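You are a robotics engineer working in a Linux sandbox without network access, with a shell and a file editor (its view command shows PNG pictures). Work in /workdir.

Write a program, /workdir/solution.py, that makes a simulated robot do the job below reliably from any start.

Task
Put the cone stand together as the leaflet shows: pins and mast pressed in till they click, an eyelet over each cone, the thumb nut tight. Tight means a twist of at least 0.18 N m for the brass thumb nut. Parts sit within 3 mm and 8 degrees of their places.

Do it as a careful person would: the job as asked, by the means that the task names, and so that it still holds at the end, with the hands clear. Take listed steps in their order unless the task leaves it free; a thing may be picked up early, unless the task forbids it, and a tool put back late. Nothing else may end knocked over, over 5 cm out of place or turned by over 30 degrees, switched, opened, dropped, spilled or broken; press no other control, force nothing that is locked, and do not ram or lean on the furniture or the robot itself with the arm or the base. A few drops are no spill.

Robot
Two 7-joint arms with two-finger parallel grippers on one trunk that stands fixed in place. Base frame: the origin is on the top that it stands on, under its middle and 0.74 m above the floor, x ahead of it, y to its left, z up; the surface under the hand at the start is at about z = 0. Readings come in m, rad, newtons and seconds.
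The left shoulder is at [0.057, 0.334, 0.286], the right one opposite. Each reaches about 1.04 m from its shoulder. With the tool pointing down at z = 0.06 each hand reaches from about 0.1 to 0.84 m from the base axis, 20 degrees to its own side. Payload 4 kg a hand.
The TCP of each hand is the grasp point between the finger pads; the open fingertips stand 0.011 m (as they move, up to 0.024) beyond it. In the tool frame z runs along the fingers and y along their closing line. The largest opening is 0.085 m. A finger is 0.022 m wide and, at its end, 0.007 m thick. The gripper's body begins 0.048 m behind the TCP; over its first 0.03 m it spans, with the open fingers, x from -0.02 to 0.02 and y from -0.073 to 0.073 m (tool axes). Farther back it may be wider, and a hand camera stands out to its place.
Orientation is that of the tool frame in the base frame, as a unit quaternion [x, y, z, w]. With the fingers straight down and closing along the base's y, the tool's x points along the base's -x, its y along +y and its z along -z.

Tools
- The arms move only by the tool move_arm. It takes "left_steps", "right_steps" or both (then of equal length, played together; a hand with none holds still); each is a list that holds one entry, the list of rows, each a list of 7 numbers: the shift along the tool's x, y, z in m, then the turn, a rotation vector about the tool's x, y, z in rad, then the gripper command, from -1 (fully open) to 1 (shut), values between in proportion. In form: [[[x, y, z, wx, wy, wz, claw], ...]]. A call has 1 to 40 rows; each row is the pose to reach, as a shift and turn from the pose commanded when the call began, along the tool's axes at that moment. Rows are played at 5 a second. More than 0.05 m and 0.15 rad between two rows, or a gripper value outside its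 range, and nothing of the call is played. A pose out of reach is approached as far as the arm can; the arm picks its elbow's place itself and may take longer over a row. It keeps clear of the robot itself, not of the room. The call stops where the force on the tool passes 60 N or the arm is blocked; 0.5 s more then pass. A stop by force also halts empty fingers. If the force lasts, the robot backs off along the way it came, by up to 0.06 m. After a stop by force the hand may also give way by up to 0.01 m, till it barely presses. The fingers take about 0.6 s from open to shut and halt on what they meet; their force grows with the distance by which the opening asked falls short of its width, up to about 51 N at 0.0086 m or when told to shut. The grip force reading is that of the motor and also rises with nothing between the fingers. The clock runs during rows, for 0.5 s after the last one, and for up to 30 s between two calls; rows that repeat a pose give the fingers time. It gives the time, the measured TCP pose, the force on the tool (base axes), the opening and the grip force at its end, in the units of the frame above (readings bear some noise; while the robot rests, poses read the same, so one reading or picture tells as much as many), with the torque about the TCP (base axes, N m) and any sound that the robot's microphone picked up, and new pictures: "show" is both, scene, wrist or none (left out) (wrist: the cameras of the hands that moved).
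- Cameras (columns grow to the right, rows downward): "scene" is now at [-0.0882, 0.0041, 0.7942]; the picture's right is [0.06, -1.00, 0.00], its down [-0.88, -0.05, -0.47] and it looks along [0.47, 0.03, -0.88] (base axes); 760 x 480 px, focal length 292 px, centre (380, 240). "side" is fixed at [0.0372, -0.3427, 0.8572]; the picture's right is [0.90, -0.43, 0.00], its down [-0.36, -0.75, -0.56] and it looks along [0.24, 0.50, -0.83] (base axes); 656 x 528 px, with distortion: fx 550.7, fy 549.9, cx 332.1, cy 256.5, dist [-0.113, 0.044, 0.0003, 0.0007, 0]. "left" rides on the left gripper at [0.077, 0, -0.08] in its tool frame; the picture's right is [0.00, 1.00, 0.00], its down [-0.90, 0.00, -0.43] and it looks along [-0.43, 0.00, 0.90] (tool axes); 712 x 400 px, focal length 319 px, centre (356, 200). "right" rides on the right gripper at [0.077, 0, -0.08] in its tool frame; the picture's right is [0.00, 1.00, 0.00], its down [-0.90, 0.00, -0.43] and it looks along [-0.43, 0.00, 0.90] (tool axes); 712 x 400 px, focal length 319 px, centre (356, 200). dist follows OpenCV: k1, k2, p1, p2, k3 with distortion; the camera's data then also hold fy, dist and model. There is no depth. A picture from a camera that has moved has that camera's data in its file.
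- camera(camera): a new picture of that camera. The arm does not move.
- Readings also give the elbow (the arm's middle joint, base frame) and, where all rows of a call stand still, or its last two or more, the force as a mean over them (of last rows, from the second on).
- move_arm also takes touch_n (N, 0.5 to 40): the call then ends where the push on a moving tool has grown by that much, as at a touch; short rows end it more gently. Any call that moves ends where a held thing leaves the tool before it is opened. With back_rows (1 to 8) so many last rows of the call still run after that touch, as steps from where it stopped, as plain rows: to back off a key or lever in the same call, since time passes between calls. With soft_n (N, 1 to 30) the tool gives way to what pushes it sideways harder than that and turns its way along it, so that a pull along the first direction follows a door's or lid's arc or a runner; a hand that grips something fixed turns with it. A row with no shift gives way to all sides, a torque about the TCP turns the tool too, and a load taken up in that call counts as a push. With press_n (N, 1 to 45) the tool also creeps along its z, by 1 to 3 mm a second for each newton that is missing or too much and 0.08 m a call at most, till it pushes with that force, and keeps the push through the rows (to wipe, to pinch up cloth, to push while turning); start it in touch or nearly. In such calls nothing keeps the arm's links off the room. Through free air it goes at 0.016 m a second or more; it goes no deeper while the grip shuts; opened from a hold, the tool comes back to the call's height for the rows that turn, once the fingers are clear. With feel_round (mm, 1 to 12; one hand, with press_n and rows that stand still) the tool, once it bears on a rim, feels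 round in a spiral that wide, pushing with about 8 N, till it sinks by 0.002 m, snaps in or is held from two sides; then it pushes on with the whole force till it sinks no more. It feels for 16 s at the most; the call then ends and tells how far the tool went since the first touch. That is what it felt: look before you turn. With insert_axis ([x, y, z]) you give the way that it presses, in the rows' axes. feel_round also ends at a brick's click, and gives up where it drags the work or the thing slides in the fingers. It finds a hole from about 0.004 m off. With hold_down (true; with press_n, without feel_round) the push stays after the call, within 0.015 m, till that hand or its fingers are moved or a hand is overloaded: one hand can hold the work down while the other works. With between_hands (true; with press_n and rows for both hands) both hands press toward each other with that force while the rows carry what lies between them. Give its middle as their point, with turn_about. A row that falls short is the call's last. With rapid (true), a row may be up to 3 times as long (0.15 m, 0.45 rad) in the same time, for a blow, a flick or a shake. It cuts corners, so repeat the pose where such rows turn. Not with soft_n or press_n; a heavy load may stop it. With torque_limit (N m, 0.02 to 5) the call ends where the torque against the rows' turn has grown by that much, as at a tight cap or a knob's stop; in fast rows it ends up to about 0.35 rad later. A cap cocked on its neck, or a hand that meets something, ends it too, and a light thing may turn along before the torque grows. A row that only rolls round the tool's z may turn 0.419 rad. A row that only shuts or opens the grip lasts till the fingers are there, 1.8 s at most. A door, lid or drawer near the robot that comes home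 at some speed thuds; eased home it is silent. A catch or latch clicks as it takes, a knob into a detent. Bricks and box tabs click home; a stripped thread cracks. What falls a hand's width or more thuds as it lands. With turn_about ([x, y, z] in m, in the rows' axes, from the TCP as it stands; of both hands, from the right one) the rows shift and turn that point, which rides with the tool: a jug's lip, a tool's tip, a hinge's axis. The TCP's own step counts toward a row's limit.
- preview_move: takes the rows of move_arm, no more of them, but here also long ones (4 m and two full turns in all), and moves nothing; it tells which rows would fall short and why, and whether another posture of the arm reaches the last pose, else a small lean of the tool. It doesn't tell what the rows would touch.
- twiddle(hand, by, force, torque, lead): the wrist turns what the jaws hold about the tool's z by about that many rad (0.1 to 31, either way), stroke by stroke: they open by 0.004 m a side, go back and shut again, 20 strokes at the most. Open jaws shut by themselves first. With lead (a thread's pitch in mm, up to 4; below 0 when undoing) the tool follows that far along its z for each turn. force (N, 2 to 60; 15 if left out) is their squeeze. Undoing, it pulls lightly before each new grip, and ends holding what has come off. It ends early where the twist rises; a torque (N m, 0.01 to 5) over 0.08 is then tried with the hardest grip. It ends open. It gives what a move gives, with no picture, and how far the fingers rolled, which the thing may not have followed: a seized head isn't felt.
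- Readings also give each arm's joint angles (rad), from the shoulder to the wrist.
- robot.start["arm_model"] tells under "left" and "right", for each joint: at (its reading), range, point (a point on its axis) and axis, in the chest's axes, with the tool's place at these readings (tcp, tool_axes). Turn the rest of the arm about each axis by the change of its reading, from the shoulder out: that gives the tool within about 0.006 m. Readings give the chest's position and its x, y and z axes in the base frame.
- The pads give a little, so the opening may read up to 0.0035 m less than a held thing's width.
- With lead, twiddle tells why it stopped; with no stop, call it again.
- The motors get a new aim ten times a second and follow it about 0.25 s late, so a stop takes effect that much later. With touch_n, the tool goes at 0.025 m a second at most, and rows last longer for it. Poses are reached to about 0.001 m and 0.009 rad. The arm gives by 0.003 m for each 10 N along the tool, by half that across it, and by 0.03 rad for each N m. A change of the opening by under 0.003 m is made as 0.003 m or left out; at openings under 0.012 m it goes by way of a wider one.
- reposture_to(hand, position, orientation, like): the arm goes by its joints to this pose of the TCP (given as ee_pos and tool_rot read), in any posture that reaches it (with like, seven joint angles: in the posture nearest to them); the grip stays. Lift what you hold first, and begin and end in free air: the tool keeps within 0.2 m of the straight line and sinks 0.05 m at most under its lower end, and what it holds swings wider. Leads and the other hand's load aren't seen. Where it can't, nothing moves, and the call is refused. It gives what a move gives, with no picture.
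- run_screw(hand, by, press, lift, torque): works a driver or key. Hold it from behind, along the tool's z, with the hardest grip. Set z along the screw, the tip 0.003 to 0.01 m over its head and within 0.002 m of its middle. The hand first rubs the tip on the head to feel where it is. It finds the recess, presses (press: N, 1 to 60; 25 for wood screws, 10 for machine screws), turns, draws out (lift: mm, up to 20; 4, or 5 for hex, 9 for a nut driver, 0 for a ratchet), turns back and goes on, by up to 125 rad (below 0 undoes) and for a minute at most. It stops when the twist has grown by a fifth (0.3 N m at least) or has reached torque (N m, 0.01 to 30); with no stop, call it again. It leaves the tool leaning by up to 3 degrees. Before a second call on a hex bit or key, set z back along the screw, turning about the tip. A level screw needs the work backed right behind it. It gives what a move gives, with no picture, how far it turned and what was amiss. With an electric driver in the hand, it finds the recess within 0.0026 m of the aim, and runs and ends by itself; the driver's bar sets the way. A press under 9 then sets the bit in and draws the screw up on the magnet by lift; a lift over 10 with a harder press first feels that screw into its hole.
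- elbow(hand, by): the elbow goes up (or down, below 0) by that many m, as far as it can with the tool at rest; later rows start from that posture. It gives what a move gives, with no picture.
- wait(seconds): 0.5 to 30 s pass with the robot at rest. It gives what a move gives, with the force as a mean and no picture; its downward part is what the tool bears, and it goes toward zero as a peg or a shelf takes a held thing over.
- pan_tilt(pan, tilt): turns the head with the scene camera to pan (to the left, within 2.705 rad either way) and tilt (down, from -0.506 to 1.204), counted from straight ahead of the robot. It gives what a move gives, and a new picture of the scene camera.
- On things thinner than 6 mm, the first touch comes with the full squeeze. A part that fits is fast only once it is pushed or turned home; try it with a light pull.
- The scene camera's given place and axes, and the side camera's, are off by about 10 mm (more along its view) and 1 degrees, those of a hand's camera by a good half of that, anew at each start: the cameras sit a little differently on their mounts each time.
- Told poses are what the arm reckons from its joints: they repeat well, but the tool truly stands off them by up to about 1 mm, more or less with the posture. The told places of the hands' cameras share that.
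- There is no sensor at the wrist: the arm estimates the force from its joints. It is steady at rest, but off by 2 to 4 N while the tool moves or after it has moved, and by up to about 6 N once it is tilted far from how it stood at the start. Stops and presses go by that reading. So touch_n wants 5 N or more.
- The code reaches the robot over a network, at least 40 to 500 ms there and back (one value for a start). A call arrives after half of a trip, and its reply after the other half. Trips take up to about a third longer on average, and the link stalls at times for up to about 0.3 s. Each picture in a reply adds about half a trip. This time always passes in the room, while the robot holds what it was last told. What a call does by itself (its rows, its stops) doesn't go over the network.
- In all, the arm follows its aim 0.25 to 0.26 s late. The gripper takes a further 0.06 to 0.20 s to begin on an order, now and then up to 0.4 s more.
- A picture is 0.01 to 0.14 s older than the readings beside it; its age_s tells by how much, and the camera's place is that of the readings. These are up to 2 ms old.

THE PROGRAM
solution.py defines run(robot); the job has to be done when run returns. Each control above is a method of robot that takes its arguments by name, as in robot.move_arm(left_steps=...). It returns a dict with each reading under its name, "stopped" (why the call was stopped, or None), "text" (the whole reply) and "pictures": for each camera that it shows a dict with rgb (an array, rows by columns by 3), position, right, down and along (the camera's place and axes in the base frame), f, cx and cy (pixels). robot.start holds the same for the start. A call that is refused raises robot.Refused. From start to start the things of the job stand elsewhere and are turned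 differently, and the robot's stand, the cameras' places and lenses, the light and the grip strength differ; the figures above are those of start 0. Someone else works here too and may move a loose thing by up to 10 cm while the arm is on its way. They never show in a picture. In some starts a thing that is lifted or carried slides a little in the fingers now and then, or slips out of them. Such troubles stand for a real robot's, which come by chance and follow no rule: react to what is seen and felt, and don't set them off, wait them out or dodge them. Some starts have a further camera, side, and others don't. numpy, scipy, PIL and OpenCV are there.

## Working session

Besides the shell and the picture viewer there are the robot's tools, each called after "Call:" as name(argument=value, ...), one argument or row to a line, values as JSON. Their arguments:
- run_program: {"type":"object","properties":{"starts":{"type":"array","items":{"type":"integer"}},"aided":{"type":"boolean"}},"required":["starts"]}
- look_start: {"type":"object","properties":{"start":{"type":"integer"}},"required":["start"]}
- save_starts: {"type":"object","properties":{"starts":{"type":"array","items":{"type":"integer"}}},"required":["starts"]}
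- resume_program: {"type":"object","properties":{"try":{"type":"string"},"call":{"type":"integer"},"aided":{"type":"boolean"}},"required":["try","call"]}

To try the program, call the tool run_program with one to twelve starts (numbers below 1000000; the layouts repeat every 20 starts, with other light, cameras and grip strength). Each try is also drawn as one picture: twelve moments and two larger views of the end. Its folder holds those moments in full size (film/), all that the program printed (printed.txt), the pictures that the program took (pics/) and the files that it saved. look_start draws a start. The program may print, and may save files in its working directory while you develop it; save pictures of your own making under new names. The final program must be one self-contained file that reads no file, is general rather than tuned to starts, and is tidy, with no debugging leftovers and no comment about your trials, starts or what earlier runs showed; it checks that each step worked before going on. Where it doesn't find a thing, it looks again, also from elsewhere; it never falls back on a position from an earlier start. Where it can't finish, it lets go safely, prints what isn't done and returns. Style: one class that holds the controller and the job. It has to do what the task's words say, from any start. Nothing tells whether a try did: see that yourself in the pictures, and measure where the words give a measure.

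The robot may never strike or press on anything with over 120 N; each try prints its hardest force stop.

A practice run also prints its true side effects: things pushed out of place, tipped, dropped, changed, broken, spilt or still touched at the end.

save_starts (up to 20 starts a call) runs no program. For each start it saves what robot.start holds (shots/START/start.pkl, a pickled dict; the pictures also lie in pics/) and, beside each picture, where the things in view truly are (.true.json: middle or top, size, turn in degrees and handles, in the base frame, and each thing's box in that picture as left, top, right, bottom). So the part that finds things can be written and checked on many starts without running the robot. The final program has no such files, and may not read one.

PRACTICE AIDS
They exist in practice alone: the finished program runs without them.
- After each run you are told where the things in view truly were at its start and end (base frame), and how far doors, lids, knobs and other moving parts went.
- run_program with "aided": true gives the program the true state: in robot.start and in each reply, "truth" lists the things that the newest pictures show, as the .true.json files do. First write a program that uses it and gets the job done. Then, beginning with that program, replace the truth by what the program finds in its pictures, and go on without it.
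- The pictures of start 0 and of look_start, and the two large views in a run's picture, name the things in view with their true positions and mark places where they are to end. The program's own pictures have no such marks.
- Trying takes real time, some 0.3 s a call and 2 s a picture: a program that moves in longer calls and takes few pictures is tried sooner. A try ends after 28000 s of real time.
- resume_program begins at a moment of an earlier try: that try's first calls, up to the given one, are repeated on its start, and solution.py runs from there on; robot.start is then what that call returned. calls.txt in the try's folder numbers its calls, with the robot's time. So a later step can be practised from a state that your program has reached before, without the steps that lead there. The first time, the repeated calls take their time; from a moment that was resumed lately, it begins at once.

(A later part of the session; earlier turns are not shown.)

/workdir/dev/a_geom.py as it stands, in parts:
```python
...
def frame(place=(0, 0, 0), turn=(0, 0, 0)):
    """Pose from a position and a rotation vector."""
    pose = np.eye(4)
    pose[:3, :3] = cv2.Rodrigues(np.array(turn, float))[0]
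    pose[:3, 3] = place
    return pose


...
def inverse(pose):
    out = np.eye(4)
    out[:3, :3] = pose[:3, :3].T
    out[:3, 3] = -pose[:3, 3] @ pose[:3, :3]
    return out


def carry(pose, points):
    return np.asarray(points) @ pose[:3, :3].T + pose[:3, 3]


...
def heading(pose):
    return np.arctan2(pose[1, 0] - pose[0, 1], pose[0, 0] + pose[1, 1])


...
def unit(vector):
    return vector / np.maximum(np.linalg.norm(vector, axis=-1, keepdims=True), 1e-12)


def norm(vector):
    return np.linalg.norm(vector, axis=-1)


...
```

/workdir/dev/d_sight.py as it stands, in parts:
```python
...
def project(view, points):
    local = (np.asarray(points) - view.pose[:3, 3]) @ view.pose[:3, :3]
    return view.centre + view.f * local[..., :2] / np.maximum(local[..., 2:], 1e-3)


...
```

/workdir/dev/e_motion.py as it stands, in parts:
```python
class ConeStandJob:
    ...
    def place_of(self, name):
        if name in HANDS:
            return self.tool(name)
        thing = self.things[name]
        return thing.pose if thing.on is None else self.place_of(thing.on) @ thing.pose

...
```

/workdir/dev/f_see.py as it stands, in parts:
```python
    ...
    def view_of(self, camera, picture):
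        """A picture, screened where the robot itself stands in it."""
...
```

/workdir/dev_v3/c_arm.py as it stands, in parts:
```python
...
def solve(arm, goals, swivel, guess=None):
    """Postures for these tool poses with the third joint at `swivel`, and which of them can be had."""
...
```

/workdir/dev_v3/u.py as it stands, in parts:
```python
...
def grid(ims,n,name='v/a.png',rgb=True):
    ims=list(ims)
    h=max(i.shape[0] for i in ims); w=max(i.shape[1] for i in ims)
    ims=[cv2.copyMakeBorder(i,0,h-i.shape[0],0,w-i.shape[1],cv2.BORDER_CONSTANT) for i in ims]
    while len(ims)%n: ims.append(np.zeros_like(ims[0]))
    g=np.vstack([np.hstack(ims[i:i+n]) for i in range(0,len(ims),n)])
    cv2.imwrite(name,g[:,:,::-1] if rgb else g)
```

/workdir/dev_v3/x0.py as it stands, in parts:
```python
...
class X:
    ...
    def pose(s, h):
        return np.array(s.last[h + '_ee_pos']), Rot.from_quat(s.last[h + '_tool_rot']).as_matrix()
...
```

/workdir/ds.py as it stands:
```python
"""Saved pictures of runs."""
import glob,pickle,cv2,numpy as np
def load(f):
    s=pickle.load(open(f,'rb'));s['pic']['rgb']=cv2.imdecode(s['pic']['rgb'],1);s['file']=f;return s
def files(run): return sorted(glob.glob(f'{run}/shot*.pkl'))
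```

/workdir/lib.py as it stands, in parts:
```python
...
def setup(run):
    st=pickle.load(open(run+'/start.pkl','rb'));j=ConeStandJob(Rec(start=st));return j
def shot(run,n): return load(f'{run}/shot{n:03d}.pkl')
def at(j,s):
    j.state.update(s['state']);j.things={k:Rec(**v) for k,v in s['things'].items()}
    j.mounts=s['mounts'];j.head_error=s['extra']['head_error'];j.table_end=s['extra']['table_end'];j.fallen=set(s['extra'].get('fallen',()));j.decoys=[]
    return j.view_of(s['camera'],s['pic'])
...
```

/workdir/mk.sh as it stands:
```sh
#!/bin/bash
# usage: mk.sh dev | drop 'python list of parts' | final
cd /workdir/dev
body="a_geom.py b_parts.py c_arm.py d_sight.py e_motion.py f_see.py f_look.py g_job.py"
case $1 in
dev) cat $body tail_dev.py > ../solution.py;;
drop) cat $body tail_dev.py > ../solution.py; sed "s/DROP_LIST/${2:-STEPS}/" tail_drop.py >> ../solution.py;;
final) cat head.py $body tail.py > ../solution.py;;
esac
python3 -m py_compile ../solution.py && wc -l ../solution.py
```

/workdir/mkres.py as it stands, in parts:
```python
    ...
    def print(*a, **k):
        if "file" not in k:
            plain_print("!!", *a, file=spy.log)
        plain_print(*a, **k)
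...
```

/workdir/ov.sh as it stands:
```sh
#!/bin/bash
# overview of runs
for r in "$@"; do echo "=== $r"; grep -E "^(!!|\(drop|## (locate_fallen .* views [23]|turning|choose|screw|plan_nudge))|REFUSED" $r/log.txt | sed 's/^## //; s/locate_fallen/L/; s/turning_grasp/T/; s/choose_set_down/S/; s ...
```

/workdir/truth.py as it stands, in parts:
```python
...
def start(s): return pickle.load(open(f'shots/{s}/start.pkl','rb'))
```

Call:
run_program(
  starts=[41,43,47,51,56,58],
  aided=true,
)

```text
start 41: the program ran to its end; ended at 1553 s after 583 calls; force stops 0; side effects: none; picture: runs/021_start41/film.png
truly, at the start (base frame, m): cone stand base middle [0.283, 0.036, 0.018], turned 78.0 degrees; red thread cone middle [0.002, -0.211, 0.033], turned 20.0 degrees; gold thread cone middle [0.102, -0.131, 0.033], turned 6.0 degrees; thread guide bar middle [0.103, 0.119, 0.005], turned 53.0 degrees; spool pin middle [0.395, 0.238, 0.057], turned 29.0 degrees; spool pin middle [0.422, 0.19, 0.057], turned 29.0 degrees; square mast middle [0.448, 0.142, 0.101], turned -151.0 degrees; brass thumb nut middle [0.147, 0.256, 0.009], turned 77.0 degrees; cone stand leaflet middle [0.48, -0.08, 0.133], turned -136.0 degrees; red small triangle patch middle [0.535, 0.45, 0.01], turned -135.0 degrees; yellow large triangle patch middle [0.63, 0.431, 0.01], turned -138.0 degrees; red small triangle patch middle [0.595, 0.51, 0.01], turned -135.0 degrees; blue large triangle patch middle [0.669, 0.35, 0.01], turned -133.0 degrees; red small triangle patch middle [0.655, 0.57, 0.01], turned -135.0 degrees; red small triangle patch middle [0.716, 0.51, 0.01], turned -135.0 degrees; parts block middle [0.422, 0.19, 0.016], turned -61.0 degrees
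truly, at the end (base frame, m): cone stand base middle [0.283, 0.036, 0.018], turned 78.0 degrees; red thread cone middle [0.272, -0.019, 0.059], turned 79.0 degrees; gold thread cone middle [0.295, 0.089, 0.059], turned -25.0 degrees; thread guide bar middle [0.283, 0.036, 0.186], turned 78.0 degrees; spool pin middle [0.272, -0.018, 0.048], turned -32.0 degrees; spool pin middle [0.295, 0.089, 0.048], turned -136.0 degrees; square mast middle [0.283, 0.036, 0.104], turned 168.0 degrees; brass thumb nut middle [0.283, 0.036, 0.199], turned 157.0 degrees; cone stand leaflet middle [0.48, -0.08, 0.133], turned -136.0 degrees; parts block middle [0.421, 0.19, 0.016], turned -61.0 degrees
First pin: the first pin has swung in the fingers. [30]
Second pin: the second pin doesn't show in the fingers as it should. [99]
Second pin: the second pin slipped out of the fingers. [101]
Red cone: the red cone slipped out of the fingers. [168]
Red cone: the red cone slipped out of the fingers. [199]
Gold cone: the gold cone slipped out of the fingers. [259]
Mast: the mast slipped out of the fingers. [316]
Guide bar: the guide bar slipped out of the fingers. [381]
Thumb nut: the thumb nut slipped out of the fingers. [499]
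The cone stand is put together. [583]

start 43: the program ran to its end; ended at 1596 s after 598 calls; force stops 4, the hardest at 69 N; side effects: none; picture: runs/021_start43/film.png
truly, at the start (base frame, m): cone stand base middle [0.296, 0.057, 0.018], turned 159.0 degrees; red thread cone middle [0.383, -0.228, 0.033], turned 2.0 degrees; gold thread cone middle [0.268, -0.126, 0.033], turned 73.0 degrees; thread guide bar middle [0.372, -0.062, 0.005], turned -168.0 degrees; spool pin middle [0.295, 0.246, 0.057], turned 97.0 degrees; spool pin middle [0.349, 0.253, 0.057], turned 97.0 degrees; square mast middle [0.404, 0.26, 0.101], turned -83.0 degrees; brass thumb nut middle [0.318, -0.341, 0.009], turned 83.0 degrees; blue large triangle patch middle [0.506, 0.54, 0.01], turned -88.0 degrees; blue large triangle patch middle [0.426, 0.52, 0.01], turned -88.0 degrees; cone stand leaflet middle [0.576, 0.017, 0.133], turned -86.0 degrees; parts block middle [0.349, 0.253, 0.016], turned 7.0 degrees; yellow large triangle patch middle [0.341, 0.55, 0.01], turned -93.0 degrees; yellow large triangle patch middle [0.426, 0.65, 0.01], turned -93.0 degrees; red small triangle patch middle [0.261, 0.496, 0.01], turned -90.0 degrees
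truly, at the end (base frame, m): cone stand base middle [0.295, 0.057, 0.018], turned 159.0 degrees; red thread cone middle [0.245, 0.077, 0.059], turned 119.0 degrees; gold thread cone middle [0.346, 0.038, 0.059], turned 30.0 degrees; thread guide bar middle [0.296, 0.057, 0.186], turned -21.0 degrees; spool pin middle [0.244, 0.077, 0.048], turned -13.0 degrees; spool pin middle [0.347, 0.038, 0.048], turned -28.0 degrees; square mast middle [0.295, 0.057, 0.104], turned -111.0 degrees; brass thumb nut middle [0.418, -0.538, 0.009], turned -139.0 degrees; red small triangle patch middle [0.261, 0.581, 0.01], turned -90.0 degrees; red small triangle patch middle [0.261, 0.666, 0.01], turned -90.0 degrees; yellow large triangle patch middle [0.341, 0.55, 0.01], turned -93.0 degrees; red small triangle patch middle [0.346, 0.666, 0.01], turned -90.0 degrees; red small triangle patch middle [0.261, 0.496, 0.01], turned -90.0 degrees; yellow large triangle patch middle [0.426, 0.65, 0.01], turned -93.0 degrees; blue large triangle patch middle [0.426, 0.52, 0.01], turned -88.0 degrees; green square patch middle [0.159, 0.727, 0.01], turned -87.0 degrees
First pin: the first pin slipped out of the fingers. [20]
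Second pin: the second pin slipped out of the fingers. [72]
Red cone: the red cone slipped out of the fingers. [188]
Gold cone: the gold cone slipped out of the fingers. [270]
Mast: the mast slipped out of the fingers. [318]
Guide bar: the guide bar slipped out of the fingers. [376]
Thumb nut: the thumb nut slipped out of the fingers. [447]
Thumb nut: the thumb nut slipped out of the fingers. [472]
Thumb nut: the right hand fell short of its aim. [527]
Thumb nut: the right hand has no free way. [529]
Thumb nut: the right hand has no free way. [531]
Thumb nut: the right hand has no free way. [533]
Thumb nut: the right hand has no free way. [536]
Thumb nut: the right hand has no free way. [538]
Thumb nut: the right hand has no free way. [540]
Thumb nut: the right hand has no free way. [542]
Thumb nut: the right hand has no free way. [544]
Thumb nut: the right hand has no free way. [546]
Thumb nut: the right hand fell short of its aim. [553]
Thumb nut: the right hand fell short of its aim. [573]
Thumb nut: the right hand fell short of its aim. [579]
Thumb nut: the right hand fell short of its aim. [584]
Thumb nut: the right hand fell short of its aim. [590]
Thumb nut: the right hand fell short of its aim. [597]
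Giving up: the thumb nut couldn't be fitted. [597]
Not fitted: thumb nut. [598]

start 47: the program ran to its end; ended at 1551 s after 595 calls; force stops 0; side effects: none; picture: runs/021_start47/film.png
truly, at the start (base frame, m): cone stand base middle [0.286, 0.074, 0.018], turned -42.0 degrees; red thread cone middle [0.207, -0.072, 0.033], turned -103.0 degrees; gold thread cone middle [0.141, -0.164, 0.033], turned -56.0 degrees; thread guide bar middle [0.055, 0.107, 0.005], turned -41.0 degrees; spool pin middle [0.314, 0.322, 0.057], turned 78.0 degrees; spool pin middle [0.368, 0.31, 0.057], turned 78.0 degrees; square mast middle [0.421, 0.299, 0.101], turned -102.0 degrees; brass thumb nut middle [0.364, 0.159, 0.009], turned 125.0 degrees; cone stand leaflet middle [0.49, -0.058, 0.133], turned -136.0 degrees; red small triangle patch middle [0.571, 0.485, 0.01], turned -135.0 degrees; red small triangle patch middle [0.631, 0.545, 0.01], turned -135.0 degrees; parts block middle [0.368, 0.31, 0.016], turned -12.0 degrees; yellow large triangle patch middle [0.665, 0.466, 0.01], turned -138.0 degrees; red small triangle patch middle [0.691, 0.605, 0.01], turned -135.0 degrees; green square patch middle [0.662, 0.72, 0.01], turned -132.0 degrees; blue large triangle patch middle [0.704, 0.385, 0.01], turned -133.0 degrees
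truly, at the end (base frame, m): cone stand base middle [0.286, 0.074, 0.018], turned -41.0 degrees; red thread cone middle [0.244, 0.109, 0.059], turned 153.0 degrees; gold thread cone middle [0.326, 0.037, 0.059], turned -156.0 degrees; thread guide bar middle [0.286, 0.074, 0.186], turned -43.0 degrees; spool pin middle [0.244, 0.11, 0.048], turned 23.0 degrees; spool pin middle [0.327, 0.037, 0.048], turned 164.0 degrees; square mast middle [0.286, 0.074, 0.104], turned -132.0 degrees; brass thumb nut middle [0.286, 0.074, 0.199], turned 23.0 degrees; cone stand leaflet middle [0.49, -0.058, 0.133], turned -136.0 degrees; parts block middle [0.367, 0.312, 0.016], turned -11.0 degrees
First pin: the first pin slipped out of the fingers. [24]
Second pin: the second pin slipped out of the fingers. [75]
Second pin: the second pin slipped out of the fingers. [108]
Red cone: the red cone slipped out of the fingers. [188]
Gold cone: the gold cone slipped out of the fingers. [212]
Mast: the mast slipped out of the fingers. [325]
Can't look from there: the right hand has no free way. [365]
Can't look from there: the right hand has no free way. [365]
Can't look from there: the right hand has no free way. [365]
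Can't look from there: the right hand has no free way. [365]
Guide bar: the right hand gets no good views of the base. [365]
Can't look from there: the right hand has no free way. [367]
Guide bar: the guide bar slipped out of the fingers. [391]
Thumb nut: the thumb nut slipped out of the fingers. [439]
Thumb nut: the thumb nut slipped out of the fingers. [521]
The cone stand is put together. [595]

start 51: the program ran to its end; ended at 1672 s after 605 calls; force stops 0; side effects: none; picture: runs/021_start51/film.png
truly, at the start (base frame, m): cone stand base middle [0.291, 0.115, 0.018], turned 33.0 degrees; red thread cone middle [0.468, 0.091, 0.033], turned 159.0 degrees; gold thread cone middle [0.326, -0.031, 0.033], turned 25.0 degrees; thread guide bar middle [0.081, -0.025, 0.005], turned -133.0 degrees; spool pin middle [0.405, 0.274, 0.057], turned 42.0 degrees; spool pin middle [0.443, 0.234, 0.057], turned 42.0 degrees; square mast middle [0.48, 0.193, 0.101], turned -138.0 degrees; brass thumb nut middle [0.245, -0.064, 0.009], turned 37.0 degrees; cone stand leaflet middle [0.522, -0.093, 0.133], turned -136.0 degrees; red small triangle patch middle [0.606, 0.45, 0.01], turned -135.0 degrees; red small triangle patch middle [0.666, 0.51, 0.01], turned -135.0 degrees; yellow large triangle patch middle [0.701, 0.431, 0.01], turned -138.0 degrees; parts block middle [0.443, 0.234, 0.016], turned -48.0 degrees; blue large triangle patch middle [0.74, 0.349, 0.01], turned -133.0 degrees; red small triangle patch middle [0.726, 0.57, 0.01], turned -135.0 degrees; red small triangle patch middle [0.786, 0.51, 0.01], turned -135.0 degrees
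truly, at the end (base frame, m): cone stand base middle [0.291, 0.116, 0.018], turned 33.0 degrees; red thread cone middle [0.245, 0.086, 0.059], turned 28.0 degrees; gold thread cone middle [0.338, 0.145, 0.059], turned 78.0 degrees; thread guide bar middle [0.292, 0.116, 0.186], turned -147.0 degrees; spool pin middle [0.245, 0.086, 0.048], turned 79.0 degrees; spool pin middle [0.338, 0.145, 0.048], turned 24.0 degrees; square mast middle [0.291, 0.116, 0.104], turned -147.0 degrees; brass thumb nut middle [0.291, 0.116, 0.199], turned -174.0 degrees; parts block middle [0.442, 0.234, 0.016], turned -48.0 degrees; cone stand leaflet middle [0.522, -0.093, 0.133], turned -136.0 degrees
First pin: the first pin slipped out of the fingers. [24]
Second pin: the second pin slipped out of the fingers. [74]
Red cone: the red cone slipped out of the fingers. [170]
Gold cone: the gold cone slipped out of the fingers. [265]
Mast: the mast slipped out of the fingers. [390]
Guide bar: the guide bar slipped out of the fingers. [469]
Thumb nut: the thumb nut slipped out of the fingers. [553]
The cone stand is put together. [605]

start 56: the program ran to its end; ended at 2997 s after 1014 calls; force stops 0; side effects: none; picture: runs/021_start56/film.png
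truly, at the start (base frame, m): cone stand base middle [0.317, 0.082, 0.018], turned -110.0 degrees; red thread cone middle [0.171, -0.088, 0.033], turned -102.0 degrees; gold thread cone middle [0.368, -0.151, 0.033], turned -82.0 degrees; thread guide bar middle [0.207, -0.219, 0.005], turned 30.0 degrees; spool pin middle [0.254, 0.273, 0.057], turned 110.0 degrees; spool pin middle [0.306, 0.291, 0.057], turned 110.0 degrees; square mast middle [0.358, 0.31, 0.101], turned -70.0 degrees; brass thumb nut middle [0.133, 0.084, 0.009], turned 167.0 degrees; cone stand leaflet middle [0.54, 0.11, 0.133], turned -92.0 degrees; blue large triangle patch middle [0.376, 0.57, 0.01], turned -88.0 degrees; blue large triangle patch middle [0.456, 0.59, 0.01], turned -88.0 degrees; parts block middle [0.306, 0.291, 0.016], turned 20.0 degrees; yellow large triangle patch middle [0.291, 0.6, 0.01], turned -93.0 degrees; red small triangle patch middle [0.211, 0.546, 0.01], turned -90.0 degrees; yellow large triangle patch middle [0.376, 0.7, 0.01], turned -93.0 degrees
truly, at the end (base frame, m): cone stand base middle [0.317, 0.081, 0.018], turned -109.0 degrees; red thread cone middle [0.298, 0.028, 0.059], turned -148.0 degrees; gold thread cone middle [0.334, 0.133, 0.059], turned 89.0 degrees; thread guide bar middle [0.317, 0.08, 0.186], turned 70.0 degrees; spool pin middle [0.299, 0.029, 0.048], turned -165.0 degrees; spool pin middle [0.335, 0.133, 0.048], turned 92.0 degrees; square mast middle [0.317, 0.081, 0.104], turned -19.0 degrees; brass thumb nut middle [0.317, 0.081, 0.199], turned -121.0 degrees; cone stand leaflet middle [0.54, 0.11, 0.133], turned -92.0 degrees; parts block middle [0.306, 0.291, 0.016], turned 20.0 degrees; blue large triangle patch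 middle [0.376, 0.57, 0.01], turned -88.0 degrees; blue large triangle patch middle [0.456, 0.59, 0.01], turned -88.0 degrees; red small triangle patch middle [0.211, 0.546, 0.01], turned -90.0 degrees; yellow large triangle patch middle [0.291, 0.6, 0.01], turned -93.0 degrees
First pin: the first pin slipped out of the fingers. [22]
Second pin: the second pin has swung in the fingers. [137]
Second pin: the second pin slipped out of the fingers. [140]
Red cone: the red cone slipped out of the fingers. [190]
Gold cone: the gold cone slipped out of the fingers. [279]
Mast: the mast slipped out of the fingers. [296]
Mast: the left hand has no free way. [342]
Guide bar: the guide bar slipped out of the fingers. [410]
Thumb nut: the thumb nut slipped out of the fingers. [475]
Thumb nut: the thumb nut slipped out of the fingers. [502]
Thumb nut: the thumb nut slipped out of the fingers. [529]
Thumb nut: the thumb nut slipped out of the fingers. [554]
Thumb nut: the twist rose to only -0.01 N m. [622]
Thumb nut: the thumb nut has swung in the fingers. [684]
Thumb nut: the thumb nut slipped out of the fingers. [718]
Thumb nut: the right hand has no free way. [733]
Thumb nut: the right hand has no free way. [735]
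Thumb nut: the thumb nut slipped out of the fingers. [747]
Thumb nut: the thumb nut slipped out of the fingers. [767]
Thumb nut: the thumb nut slipped out of the fingers. [790]
Thumb nut: the twist rose to only 0.07 N m. [852]
Thumb nut: the thumb nut slipped out of the fingers. [941]
The cone stand is put together. [1014]

start 58: the program ran to its end; ended at 1551 s after 603 calls; force stops 0; side effects: none; picture: runs/021_start58/film.png
truly, at the start (base frame, m): cone stand base middle [0.264, 0.065, 0.018], turned -97.0 degrees; red thread cone middle [0.392, 0.063, 0.033], turned -63.0 degrees; gold thread cone middle [0.44, -0.25, 0.033], turned 135.0 degrees; thread guide bar middle [0.157, -0.149, 0.005], turned -120.0 degrees; spool pin middle [0.198, 0.308, 0.057], turned 65.0 degrees; spool pin middle [0.248, 0.286, 0.057], turned 65.0 degrees; square mast middle [0.298, 0.263, 0.101], turned -115.0 degrees; brass thumb nut middle [0.122, 0.09, 0.009], turned -20.0 degrees; cone stand leaflet middle [0.539, 0.054, 0.133], turned -91.0 degrees; parts block middle [0.248, 0.286, 0.016], turned -25.0 degrees; blue large triangle patch middle [0.456, 0.59, 0.01], turned -88.0 degrees; blue large triangle patch middle [0.376, 0.57, 0.01], turned -88.0 degrees; yellow large triangle patch middle [0.291, 0.6, 0.01], turned -93.0 degrees; red small triangle patch middle [0.21, 0.547, 0.01], turned -90.0 degrees
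truly, at the end (base frame, m): cone stand base middle [0.263, 0.064, 0.018], turned -97.0 degrees; red thread cone middle [0.257, 0.01, 0.059], turned -5.0 degrees; gold thread cone middle [0.269, 0.118, 0.059], turned -173.0 degrees; thread guide bar middle [0.263, 0.064, 0.186], turned -97.0 degrees; spool pin middle [0.257, 0.01, 0.048], turned 62.0 degrees; spool pin middle [0.27, 0.119, 0.048], turned 4.0 degrees; square mast middle [0.263, 0.064, 0.104], turned -97.0 degrees; brass thumb nut middle [0.263, 0.064, 0.199], turned 55.0 degrees; cone stand leaflet middle [0.539, 0.054, 0.133], turned -91.0 degrees; parts block middle [0.248, 0.286, 0.016], turned -24.0 degrees
First pin: the first pin has swung in the fingers. [31]
Second pin: the second pin slipped out of the fingers. [91]
Red cone: the red cone slipped out of the fingers. [196]
Gold cone: the gold cone slipped out of the fingers. [245]
Mast: the mast slipped out of the fingers. [344]
Mast: the right hand has no free way. [363]
Mast: the right hand has no free way. [374]
Guide bar: the guide bar slipped out of the fingers. [443]
Thumb nut: the thumb nut slipped out of the fingers. [495]
The cone stand is put together. [603]
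```

```bash
cd /workdir; for r in 43 56; do ./ov.sh runs/021_start$r | awk '/drop nut/{f=1} f' | cut -c1-120 | uniq | head -70; echo ======; done
```

```text
(drop nut at [0.002, -0.007, 0.245] from the base)
!! Thumb nut: the nut slipped out of the fingers.
L nut score 0.27 at [296, 62, 192] lean 48/90 err [-141.1, 593.9, 178.6]
L nut score 0.37 at [411, 627, 9] lean 95/90 err [-26.0, 1158.8, -3.9]
L nut score 0.31 at [331, 568, 10] lean 87/90 err [-105.8, 1100.4, -3.3]
L nut score 0.83 at [436, -532, 12] lean 90/90 err [-1.0, -0.3, -0.5]
T ('nut',) right cost 19.2 tl 37 cam -0.5 slant 56 tcp [22.0, 0.0, 18.0]
!! Thumb nut: the right hand fell short of its aim.
T ('nut',) right cost 20.5 tl 37 cam 0.5 slant 56 tcp [-22.0, 0.0, 18.0]
!! Thumb nut: the right hand has no free way.
T ('nut',) right cost 25.7 tl 15 cam -0.0 slant 90 tcp [-21.0, 0.0, 16.0]
!! Thumb nut: the right hand has no free way.
T ('nut',) right cost 25.8 tl 15 cam 0.0 slant 90 tcp [21.0, 0.0, 16.0]
!! Thumb nut: the right hand has no free way.
T ('nut',) none
plan_nudge nut right cost 7.3 tl 26 at [463.0, -546.0, 37.0] way [-49.0, 49.0, 0.0]
!! Thumb nut: the right hand has no free way.
T ('nut',) none
plan_nudge nut right cost 8.2 tl 26 at [465.0, -544.0, 36.0] way [-49.0, 49.0, 0.0]
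!! Thumb nut: the right hand has no free way.
T ('nut',) none
plan_nudge nut right cost 8.3 tl 26 at [458.0, -544.0, 37.0] way [-49.0, 49.0, 0.0]
!! Thumb nut: the right hand has no free way.
T ('nut',) none
plan_nudge nut right cost 8.4 tl 26 at [416.0, -543.0, 37.0] way [49.0, 49.0, 0.0]
!! Thumb nut: the right hand has no free way.
T ('nut',) none
plan_nudge nut right cost 8.5 tl 49 at [469.0, -537.0, 35.0] way [-49.0, 49.0, 0.0]
!! Thumb nut: the right hand has no free way.
T ('nut',) none
plan_nudge nut right cost 8.1 tl 26 at [470.0, -536.0, 36.0] way [-65.0, 27.0, 0.0]
!! Thumb nut: the right hand has no free way.
T ('nut',) none
plan_nudge nut right cost 8.3 tl 26 at [464.0, -534.0, 36.0] way [-65.0, 27.0, 0.0]
!! Thumb nut: the right hand fell short of its aim.
T ('nut',) none
plan_nudge nut right cost 8.3 tl 49 at [474.0, -529.0, 35.0] way [-65.0, 27.0, 0.0]
L nut score 0.78 at [417, -538, 9] lean 0/0 err [-0.7, 0.2, -0.2]
T ('nut',) right cost 6.4 tl 17 cam -0.3 slant 17 tcp [-5.0, 0.0, 29.0]
!! Thumb nut: the right hand fell short of its aim.
T ('nut',) right cost 6.5 tl 17 cam -0.3 slant 17 tcp [-5.0, 0.0, 29.0]
!! Thumb nut: the right hand fell short of its aim.
T ('nut',) right cost 6.9 tl 17 cam -0.3 slant 17 tcp [-5.0, 0.0, 29.0]
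!! Thumb nut: the right hand fell short of its aim.
T ('nut',) right cost 11.4 tl 34 cam 0.6 slant 34 tcp [7.0, 0.0, 29.0]
!! Thumb nut: the right hand fell short of its aim.
T ('nut',) right cost 11.5 tl 46 cam -0.7 slant 46 tcp [-10.0, 0.0, 28.0]
!! Thumb nut: the right hand fell short of its aim.
!! Giving up: the nut couldn't be fitted.
!! Not fitted: nut.
======
(drop nut at [-0.123, -0.014, 0.196] from the base)
!! Thumb nut: the nut slipped out of the fingers.
L nut score 0.95 at [193, 67, 9] lean 0/0 err [-0.3, 0.0, -0.2]
!! Thumb nut: the nut slipped out of the fingers.
L nut score 0.92 at [210, 65, 9] lean 0/0 err [-0.2, 0.2, -0.2]
!! Thumb nut: the nut slipped out of the fingers.
L nut score 0.91 at [211, 66, 9] lean 0/0 err [-0.5, -0.3, -0.2]
!! Thumb nut: the nut slipped out of the fingers.
L nut score 0.54 at [221, 103, 9] lean 0/180 err [-0.1, -0.2, -0.2]
screw_down twist -0.01
!! Thumb nut: the twist rose to only -0.01 N m.
L nut score 0.45 at [317, 81, 202] lean 55/180 err [-0.2, -0.2, 3.2]
T ('nut',) right cost 5.3 tl 54 cam -0.8 slant 1 tcp [0.0, 0.0, 29.0]
S ('right', 'nut') right cost 3.4 tl 1 cam 0.0 rest 0
S ('right', 'nut') right cost 2.1 tl 38 cam -0.6 rest 15
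S ('right', 'nut') right cost 2.9 tl 39 cam -0.6 rest 15
L nut score 0.48 at [279, -136, 9] lean 0
!! Thumb nut: the nut has swung in the fingers.
S ('right', 'nut') right cost 2.5 tl 7 cam 0.1 rest 0
L nut score 0.81 at [276, -134, 9] lean 180/180 err [-0.1, 0.2, -0.2]
T ('nut',) right cost 28.4 tl 54 cam 0.8 slant 126 tcp [-13.0, 0.0, -6.0]
S ('right', 'nut') right cost 3.9 tl 35 cam -0.6 rest 90
716 reposture_to REFUSED it found no way there; nothing moved {'hand': 'right', 'position': [0.26201309865404326, -0.125
!! Thumb nut: the nut slipped out of the fingers.
L nut score 0.76 at [344, -435, 12] lean 90/90 err [-0.7, -0.2, -0.5]
T ('nut',) right cost 16.3 tl 34 cam -0.6 slant 56 tcp [17.0, 0.0, 24.0]
!! Thumb nut: the right hand has no free way.
T ('nut',) right cost 16.9 tl 34 cam 0.6 slant 56 tcp [-17.0, 0.0, 24.0]
!! Thumb nut: the right hand has no free way.
T ('nut',) right cost 20.3 tl 23 cam -0.3 slant 73 tcp [22.0, 0.0, 14.0]
S ('right', 'nut') right cost 4.2 tl 58 cam 0.8 rest 15
746 reposture_to REFUSED it found no way there; nothing moved {'hand': 'right', 'position': [0.29169012333821204, -0.142
!! Thumb nut: the nut slipped out of the fingers.
L nut score 0.86 at [368, -393, 9] lean 180/180 err [0.2, -0.2, -0.2]
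T ('nut',) right cost 28.3 tl 54 cam 0.8 slant 126 tcp [-13.0, 0.0, -6.0]
!! Thumb nut: the nut slipped out of the fingers.
L nut score 0.86 at [368, -393, 9] lean 180/180 err [-0.1, 0.1, -0.2]
T ('nut',) right cost 28.3 tl 54 cam 0.8 slant 126 tcp [-13.0, 0.0, -6.0]
S ('right', 'nut') right cost 3.8 tl 36 cam -0.6 rest 90
789 reposture_to REFUSED it found no way there; nothing moved {'hand': 'right', 'position': [0.2621527210426006, -0.1257
!! Thumb nut: the nut slipped out of the fingers.
L nut score 0.48 at [334, -332, 9] lean 0
screw_down twist 0.07
!! Thumb nut: the twist rose to only 0.07 N m.
L nut score 0.64 at [289, 72, 24] lean 79/90 err [-1.3, -1.4, -0.3]
L nut score 0.69 at [289, 72, 23] lean 91/90 err [-0.6, -1.1, -0.6]
T ('nut',) none
plan_nudge nut right cost 11.1 tl 49 at [250.0, 92.0, 46.0] way [28.0, -28.0, 0.0]
L nut score 0.77 at [293, 72, 22] lean 90/90 err [-0.7, -0.2, -1.5]
T ('nut',) none
plan_nudge nut right cost 12.5 tl 49 at [262.0, 97.0, 45.0] way [15.0, -37.0, 0.0]
L nut score 0.66 at [264, 58, 23] lean 90/90 err [-0.2, -0.2, -1.2]
T ('nut',) right cost 39.0 tl 37 cam -0.5 slant 124 tcp [-17.0, 0.0, 0.0]
S ('right', 'nut') right cost 3.5 tl 34 cam -0.6 rest 90
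!! Thumb nut: the nut slipped out of the fingers.
L nut score 0.70 at [276, -117, 12] lean 90/90 err [0.2, -0.4, -0.5]
T ('nut',) right cost 10.3 tl 54 cam 0.8 slant 36 tcp [-14.0, 0.0, 25.0]
S ('right', 'nut') right cost 3.9 tl 36 cam -0.6 rest 0
S ('right', 'nut') right cost 3.8 tl 34 cam -0.6 rest 0
L nut score 0.84 at [244, -130, 9] lean 0/0 err [-0.3, -0.5, -0.2]
screw_down twist 0.38
!! The cone stand is put together.
======
```

```bash
cd /workdir && grep -E "stopped in|by force|blocked" runs/021_start43/log.txt | grep -v "left the tool" | grep -v touch_n | cut -c1-330 | head; grep -nE "^5(2[0-9]|5[0-3]) " runs/021_start43/log.txt | cut -c1-200
```

```text
527 t 1374 cpu 0.1 take/pick/close_in/reach move_arm r  [0.4391, -0.5347, 0.1263] w 0.0544 F [0.6, 3.4, 4.4]  stops so far: 1, the hardest at 68 N | stopped in row 5 (right hand): the force on the tool passed its limit at 68 N (the readings are from after the stop); the commanded pose is now the measured one
553 t 1457 cpu 0.0 pick/nudge/travel/travel/reach move_arm r  [0.4699, -0.5252, 0.1099] w 0.0 F [-0.9, 2.3, 1.1]  stops so far: 2, the hardest at 68 N | stopped in row 2 (right hand): the force on the tool passed its limit at 63 N (the readings are from after the stop); the commanded pose is now the measured one
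573 t 1516 cpu 0.0 pick/close_in/travel/travel/reach move_arm r  [0.4177, -0.5225, 0.1476] w 0.0388 F [-0.7, 1.3, -0.5]  stops so far: 3, the hardest at 68 N | stopped in row 2 (right hand): the arm was blocked (hand on something outside); the commanded pose is now the measured one
584 t 1544 cpu 0.0 pick/close_in/travel/travel/reach move_arm r  [0.4107, -0.539, 0.1609] w 0.0404 F [-1.2, -0.5, 3.2]  stops so far: 4, the hardest at 69 N | stopped in row 2 (right hand): the force on the tool passed its limit at 69 N (the readings are from after the stop); the commanded pose is now the measured one
597 t 1593 cpu 0.0 pick/close_in/travel/travel/reach move_arm r  [0.4138, -0.522, 0.1545] w 0.0364 F [-2.1, 6.8, 7.6]  stops so far: 5, the hardest at 69 N | stopped in row 2 (right hand): the force on the tool passed its limit at 66 N (the readings are from after the stop); the commanded pose is now the measured one
625:520 t 1360 cpu 0.9 views_round/travel/travel/take_posture/take_posture reposture_to r  [0.4621, -0.4883, 0.1286] w 0.0848 F [-0.2, 5.3, -1.9] dq 0.01 q [-0.4, 0.5, -0.0, 1.8, 0.0, 0.8, 0.9] 
626:521 t 1361 cpu 0.0 inspect/views_round/travel/travel/reach move_arm r  [0.4629, -0.4889, 0.1291] w 0.0844 F [-1.0, 8.2, -2.9]  
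627:522 t 1362 cpu 0.0 inspect/views_round/travel/travel/reach move_arm r  [0.463, -0.49, 0.13] w 0.0844 F [0.4, 8.9, -4.1]  
628:523 cpu 0.0 shot 139 right find/search/inspect/views_round/look
632:524 t 1368 cpu 3.3 pick/close_in/travel/travel/set_fingers move_arm r  [0.4638, -0.4954, 0.1325] w 0.0388 F [-0.3, 0.7, -1.2]  
633:525 t 1371 cpu 0.6 close_in/travel/travel/take_posture/take_posture reposture_to r  [0.4431, -0.5231, 0.1532] w 0.04 F [1.2, 3.5, -0.6] dq 0.01 q [-0.1, 0.8, 0.0, 1.5, 0.4, 1.4, 0.2] 
634:526 cpu 0.0 shot 140 right take/pick/close_in/look
635:527 t 1374 cpu 0.1 take/pick/close_in/reach move_arm r  [0.4391, -0.5347, 0.1263] w 0.0544 F [0.6, 3.4, 4.4]  stops so far: 1, the hardest at 68 N | stopped in row 5 (right hand): the force on the
637:528 t 1376 cpu 0.0 recover/rise move_arm r  [0.4385, -0.5345, 0.1663] w 0.0388 F [1.1, -0.7, -1.1]  stops so far: 1, the hardest at 68 N
638:529 t 1380 cpu 0.0 recover wait r  [0.4385, -0.5346, 0.166] w 0.0388 F [1.1, -0.6, -1.0]  stops so far: 1, the hardest at 68 N
695:550 t 1453 cpu 0.0 nudge/travel/travel/take_posture/take_posture reposture_to r  [0.4714, -0.5259, 0.1106] w 0.0 F [6.8, 12.4, 8.5] dq 0.01 q [-0.2, 0.6, -0.0, 1.9, 0.7, 0.7, -0.4] stops so far: 1
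696:551 t 1454 cpu 0.0 pick/nudge/travel/travel/reach move_arm r  [0.4712, -0.5259, 0.1106] w 0.0 F [13.3, 24.4, 16.5]  stops so far: 1, the hardest at 68 N
697:552 t 1456 cpu 0.0 pick/nudge/travel/travel/reach move_arm r  [0.4711, -0.5259, 0.1106] w 0.0 F [20.4, 37.2, 22.6]  stops so far: 1, the hardest at 68 N
698:553 t 1457 cpu 0.0 pick/nudge/travel/travel/reach move_arm r  [0.4699, -0.5252, 0.1099] w 0.0 F [-0.9, 2.3, 1.1]  stops so far: 2, the hardest at 68 N | stopped in row 2 (right hand): the force on
```

```bash
cd /workdir && cat > q4.py <<'EOF'
exec(open('lib.py').read())
run='runs/021_start43';j=setup(run)
s=shot(run,139);v=at(j,s);print('table_end',j.table_end,'leaflet',j.place_of('leaflet')[:3,3],np.degrees(heading(j.place_of('leaflet'))))
st=pickle.load(open(run+'/start.pkl','rb'))
ims=[st['pictures']['scene']['rgb']]+[shot(run,n)['pic']['rgb'] for n in (136,137,138,139,140)]
ims=[np.ascontiguousarray(i,np.uint8) for i in ims]
v0=j.view_of('scene',st['pictures']['scene'])
for z in (0,.1,.2):
  P=project(v0,carry(j.place_of('leaflet'),[(j.table_end,y,z) for y in (-.6,.1)]));cv2.line(ims[0],*[tuple(map(int,p)) for p in P],(255,0,0),1)
grid([cv2.resize(i,None,fx=.8,fy=.8,interpolation=cv2.INTER_AREA) for i in ims],3)
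EOF
python3 q4.py
```

```text
table_end 0.5800000000000003 leaflet [0.59 0.01 0.  ] -86.13067646225524
```

View /workdir/v/a.png

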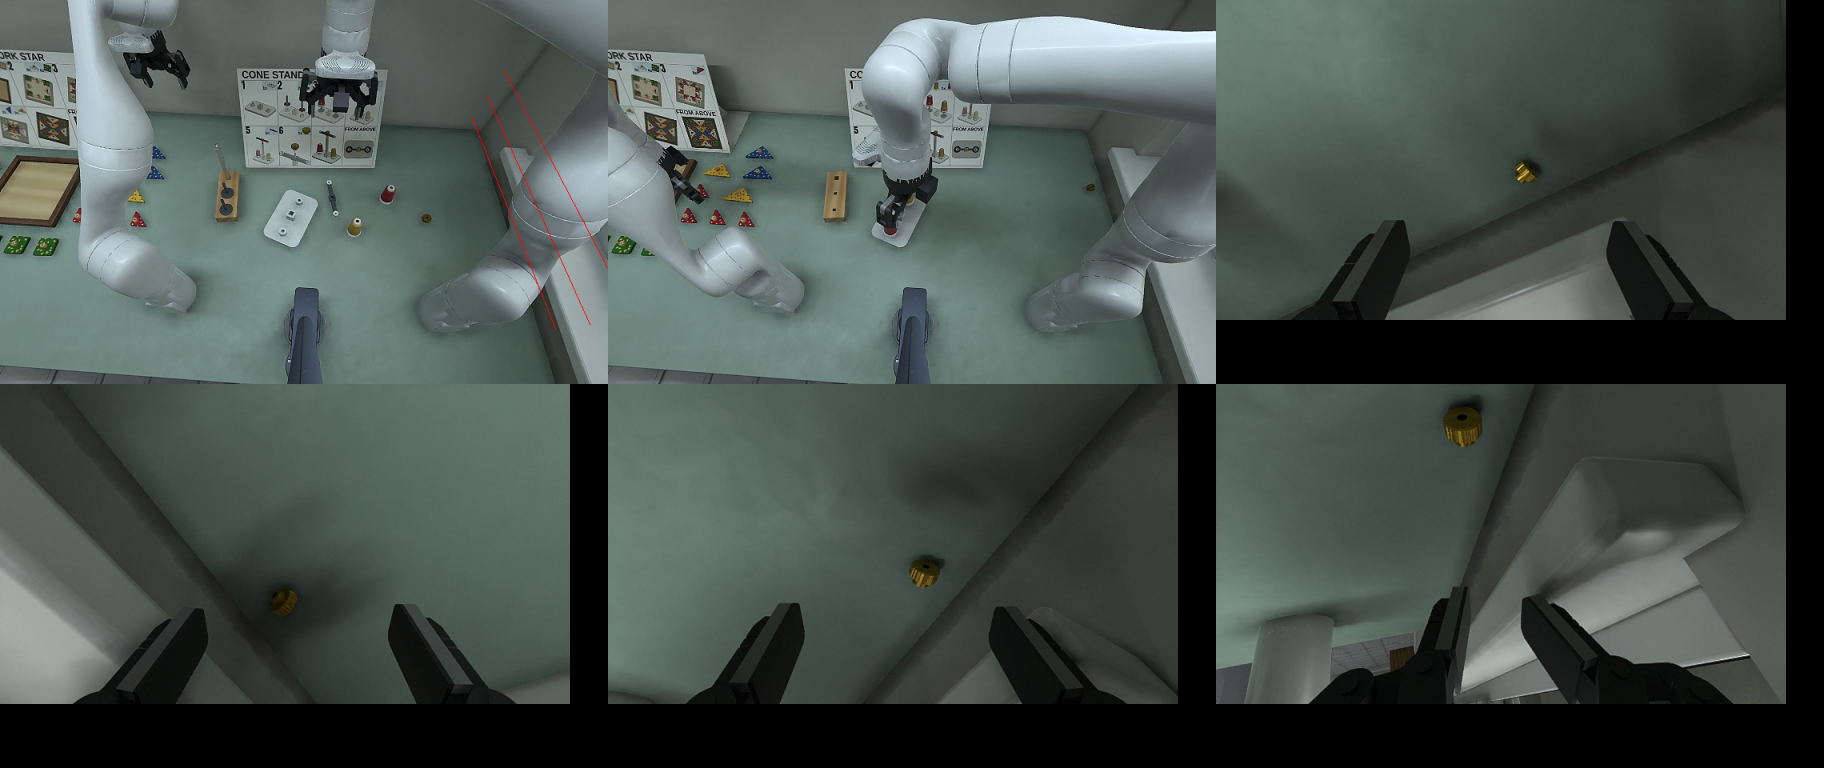

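```bash
cd /workdir && cat > q5.py <<'EOF'
exec(open('lib.py').read())
run='runs/021_start43';j=setup(run)
def ray(v,u):
    d=v.pose[:3,:3]@np.r_[(np.array(u)-v.centre)/v.f,1];return v.pose[:3,3],unit(d)
def tri(rs):
    A=sum(np.eye(3)-np.outer(d,d) for o,d in rs);b=sum((np.eye(3)-np.outer(d,d))@o for o,d in rs);p=np.linalg.solve(A,b)
    return p,[norm(np.cross(p-o,d)) for o,d in rs]
v140=at(j,shot(run,140));v139=at(j,shot(run,139));v136=at(j,shot(run,136))
L=inverse(j.place_of('leaflet')@frame((j.table_end,0,0)))
g=lambda x,y,c,r:((x-608*c)/.8,(y-384*r)/.8)
for nm,a,b in (('top front corner',g(1612,522,2,1),g(1103,150+0,1,0)),('low front corner',g(1582,458,2,1),g(1108,160,1,0))):
    p,e=tri([ray(v140,a),ray(v136,b)]);print(nm,carry(L,p)*1e3,np.array(e)*1e3)
p,e=tri([ray(v140,g(1612,522,2,1)),ray(v139,g(1042,608,1,1))]);print(carry(L,p)*1e3,np.array(e)*1e3)
for v,u in ((v140,g(1535,386,2,1)),(v140,g(1465,580,2,1))):
    o,d=ray(v,u);print('table edge',carry(L,o-d*o[2]/d[2])*1e3)
EOF
python3 q5.py; awk '$1>=490 && $1<=556' runs/021_start56/log.txt | grep -vE "views_round|shot|cpu [0-9.]+ recover" | sed 's/travel\/travel/tv/; s/take_posture\/take_posture/tp/; s/line_up\/line_up/lu/; s/dq.*\] //; s/cpu [0-9.]* //' | grep -E "^[0-9]" | cut -c1-190
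```

```text
top front corner [ -46.13 -130.66  125.46] [18.43 18.43]
low front corner [ -19.29 -145.05   85.1 ] [11.02 11.02]
[ -55.88 -112.65  145.43] [6.26 6.26]
table edge [   4.9  -161.17   -0.  ]
table edge [ -13.   -477.11    0.  ]
490 t 1135 pick/close_in/tv/set_fingers move_arm l  [0.2432, 0.0666, 0.1803] w 0.0508 F [-0.1, 0.6, 0.9]  
491 t 1137 pick/close_in/tv/reach move_arm l  [0.2431, 0.0664, 0.2402] w 0.0508 F [0.3, -1.0, -0.6]  
492 t 1145 close_in/tv/tp reposture_to l  [0.1931, 0.0672, 0.2109] w 0.0508 F [-0.8, 0.4, -1.9] 
493 t 1147 pick/close_in/tv/reach move_arm l  [0.1922, 0.0669, 0.1502] w 0.0508 F [0.6, 0.8, 0.3]  
495 t 1149 take/pick/close_in/reach move_arm l  [0.1917, 0.0668, 0.065] w 0.0508 F [-1.6, 0.5, -1.4]  
497 t 1150 take/pick/close_in/reach move_arm l  [0.1919, 0.0666, 0.0652] w 0.0508 F [-1.8, 0.0, -1.3]  
498 t 1152 take/pick/lower move_arm l {'touch_n': 10} [0.1923, 0.0675, 0.0303] w 0.0508 F [-2.0, -2.2, 0.3]  
499 t 1154 take/pick/set_fingers move_arm l  [0.1924, 0.0675, 0.0304] w 0.0252 F [-2.0, -2.2, 0.4]  
500 t 1156 take/lift_out/rise move_arm l  [0.1922, 0.0676, 0.0858] w 0.0252 F [-1.5, 0.9, -1.0]  
501 t 1158 lu/tv/reach move_arm l  [0.1918, 0.0674, 0.2263] w 0.0248 F [1.4, 0.6, -3.5]  
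502 t 1161 line_up/tv/tp reposture_to l  [0.21, 0.065, 0.2358] w 0.0 F [-1.8, 0.4, -1.1] heard: thud | stopped (left hand): the held thing left the tool; the commanded pose is now the measur
518 t 1202 pick/close_in/tv/set_fingers move_arm l  [0.2596, 0.0649, 0.1795] w 0.0504 F [-2.1, 0.0, -0.9]  
519 t 1204 pick/close_in/tv/reach move_arm l  [0.2597, 0.0649, 0.28] w 0.0504 F [-0.2, 0.9, -3.5]  
520 t 1214 close_in/tv/tp reposture_to l  [0.2098, 0.0653, 0.2501] w 0.0504 F [-0.1, 1.3, -1.7] 
521 t 1216 pick/close_in/tv/reach move_arm l  [0.2097, 0.0653, 0.1503] w 0.0504 F [-0.4, 0.8, -1.2]  
523 t 1218 take/pick/close_in/reach move_arm l  [0.2091, 0.0647, 0.0652] w 0.0504 F [-0.5, 1.2, -2.4]  
525 t 1219 take/pick/close_in/reach move_arm l  [0.2093, 0.0647, 0.0655] w 0.0504 F [-0.4, 1.5, -2.3]  
526 t 1222 take/pick/lower move_arm l {'touch_n': 10} [0.2099, 0.0654, 0.0302] w 0.0504 F [-1.4, 0.5, 1.0]  
527 t 1223 take/pick/set_fingers move_arm l  [0.2098, 0.0654, 0.0301] w 0.0252 F [-1.5, 0.4, 1.1]  
528 t 1225 take/lift_out/rise move_arm l  [0.2098, 0.0656, 0.0852] w 0.0252 F [-1.4, -0.3, -2.4]  
529 t 1226 lu/tv/reach move_arm l  [0.2098, 0.0652, 0.1329] w 0.0 F [0.6, 1.1, -1.1]  stopped in row 3 (left hand): the held thing left the tool; the commanded pose is now the measured one
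544 t 1270 pick/close_in/tv/set_fingers move_arm l  [0.2354, 0.0226, 0.2296] w 0.0504 F [1.3, -1.7, -1.0]  
545 t 1272 pick/close_in/tv/reach move_arm l  [0.2353, 0.0225, 0.2601] w 0.0504 F [-0.8, 0.1, 0.3]  
546 t 1279 close_in/tv/tp reposture_to l  [0.2107, 0.0657, 0.2503] w 0.0504 F [-0.8, 1.8, -3.2] 
547 t 1281 pick/close_in/tv/reach move_arm l  [0.2101, 0.0654, 0.1503] w 0.0504 F [0.0, 1.2, -3.0]  
549 t 1283 take/pick/close_in/reach move_arm l  [0.2101, 0.0664, 0.0653] w 0.0504 F [-0.3, 0.3, -2.4]  
551 t 1284 take/pick/close_in/reach move_arm l  [0.21, 0.0664, 0.0651] w 0.0504 F [-0.3, 0.6, -2.2]  
552 t 1287 take/pick/lower move_arm l {'touch_n': 10} [0.2098, 0.0661, 0.0302] w 0.0504 F [0.7, 0.3, 0.2]  
553 t 1288 take/pick/set_fingers move_arm l  [0.2099, 0.066, 0.0303] w 0.0252 F [0.6, 0.3, 0.4]  
554 t 1290 take/lift_out/rise move_arm l  [0.2104, 0.066, 0.0739] w 0.0 F [0.3, 1.8, -0.6]  stopped in row 5 (left hand): the held thing left the tool; the commanded pose is now the measured
```

```bash
cd /workdir && ./mk.sh dev && cat ef.py | head -40; grep -nE "locate_fallen thumb nut views 3" runs/021_start*/log.txt | awk '{print $1,$8,$(NF-5),$(NF-4),$(NF-3),$(NF-2)}' | cut -c1-90 | head -40
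```

```text
1868 ../solution.py
"""evaluate locate_fallen on saved inspect triples and on first looks.  usage: ef.py name-part [runs glob] [single]"""
exec(open('lib.py').read())
import re
def cases(pattern):
    for run in sorted(glob.glob(pattern)):
        L=open(run+'/log.txt').read().splitlines();shots=[];
        for l in L:
            m=re.search(r' shot (\d+) ',l)
            if m: shots.append(int(m[1]))
            m=re.match(r'## locate_fallen (.*) views (\d) score (\S+)',l)
            if m: yield run,m[1],shots[-int(m[2]):],float(m[3])
if __name__=='__main__':
    want=sys.argv[1];pat=sys.argv[2] if len(sys.argv)>2 else 'runs/01[34]_*';single='single' in sys.argv;js={};count={}
    for run,name,ns,old in cases(pat):
        if want not in name or (len(ns)==1)!=single: continue
        count[run]=count.get(run,0)+1
        if count[run]>(8 if single else 6): continue
        j=js.setdefault(run,setup(run));ss=[shot(run,n) for n in ns];vs=[at(j,s) for s in ss];t0=time.time()
        f=j.locate_fallen(name,vs,.7 if single else .1);dt=time.time()-t0
        c=carry(f.pose,STEPS[name].body.middle) if f.score else np.zeros(3)
        ts=[t for t in (truth_of(s,name,c) for s in ss) if t]
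        out=f"{run[5:]} {name} {ns} {ss[0]['camera']} old {old:.2f} new {f.score:.2f}"
        if f.score: out+=f" sup {f.support:.2f} col {f.colour:.2f} lean {np.degrees(lean(f.pose)):.0f} roll {np.degrees(np.arcsin(f.pose[2,1])):.0f}"
        if ts: out+=f" true {ts[-1]['tilt']} err {((c-ts[-1]['centre'])*1e3).round(1)}"
        print(out,f'{dt:.1f}s',flush=True)
runs/021_start41/log.txt:575:## 0.81 lean 0/0 err [0.1,
runs/021_start41/log.txt:608:## 0.86 at [271, 174, 9]
runs/021_start41/log.txt:647:## 0.89 lean 0/0 err [-0.1,
runs/021_start43/log.txt:547:## 0.93 lean 0/0 err [-1.2,
runs/021_start43/log.txt:583:## 0.27 lean 48/90 err [-141.1,
runs/021_start43/log.txt:601:## 0.37 lean 95/90 err [-26.0,
runs/021_start43/log.txt:613:## 0.31 lean 87/90 err [-105.8,
runs/021_start43/log.txt:629:## 0.83 lean 90/90 err [-1.0,
runs/021_start43/log.txt:718:## 0.78 lean 0/0 err [-0.7,
runs/021_start47/log.txt:548:## 0.81 lean 180/180 err [-0.5,
runs/021_start47/log.txt:580:## 0.78 lean 90/90 err [0.2,
runs/021_start47/log.txt:614:## 0.88 lean 0/0 err [0.3,
runs/021_start47/log.txt:642:## 0.75 lean 90/90 err [0.3,
runs/021_start47/log.txt:677:## 0.72 lean 54/51 err [0.0,
runs/021_start51/log.txt:676:## 0.80 lean 0/0 err [0.6,
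runs/021_start56/log.txt:593:## 0.95 lean 0/0 err [-0.3,
runs/021_start56/log.txt:625:## 0.92 lean 0/0 err [-0.2,
runs/021_start56/log.txt:655:## 0.91 lean 0/0 err [-0.5,
runs/021_start56/log.txt:685:## 0.54 lean 0/180 err [-0.1,
runs/021_start56/log.txt:763:## 0.45 lean 55/180 err [-0.2,
runs/021_start56/log.txt:805:## 0.48 at [279, -136, 9]
runs/021_start56/log.txt:845:## 0.81 lean 180/180 err [-0.1,
runs/021_start56/log.txt:881:## 0.76 lean 90/90 err [-0.7,
runs/021_start56/log.txt:919:## 0.86 lean 180/180 err [0.2,
runs/021_start56/log.txt:944:## 0.86 lean 180/180 err [-0.1,
runs/021_start56/log.txt:973:## 0.48 at [334, -332, 9]
runs/021_start56/log.txt:1049:## 0.64 lean 79/90 err [-1.3,
runs/021_start56/log.txt:1064:## 0.69 lean 91/90 err [-0.6,
runs/021_start56/log.txt:1092:## 0.77 lean 90/90 err [-0.7,
runs/021_start56/log.txt:1118:## 0.66 lean 90/90 err [-0.2,
runs/021_start56/log.txt:1148:## 0.70 lean 90/90 err [0.2,
runs/021_start56/log.txt:1183:## 0.84 lean 0/0 err [-0.3,
runs/021_start58/log.txt:608:## 0.83 at [241, 226, 9]
runs/021_start58/log.txt:643:## 0.84 lean 90/90 err [0.0,
runs/021_start58/log.txt:676:## 0.89 lean 0/0 err [0.0,
```

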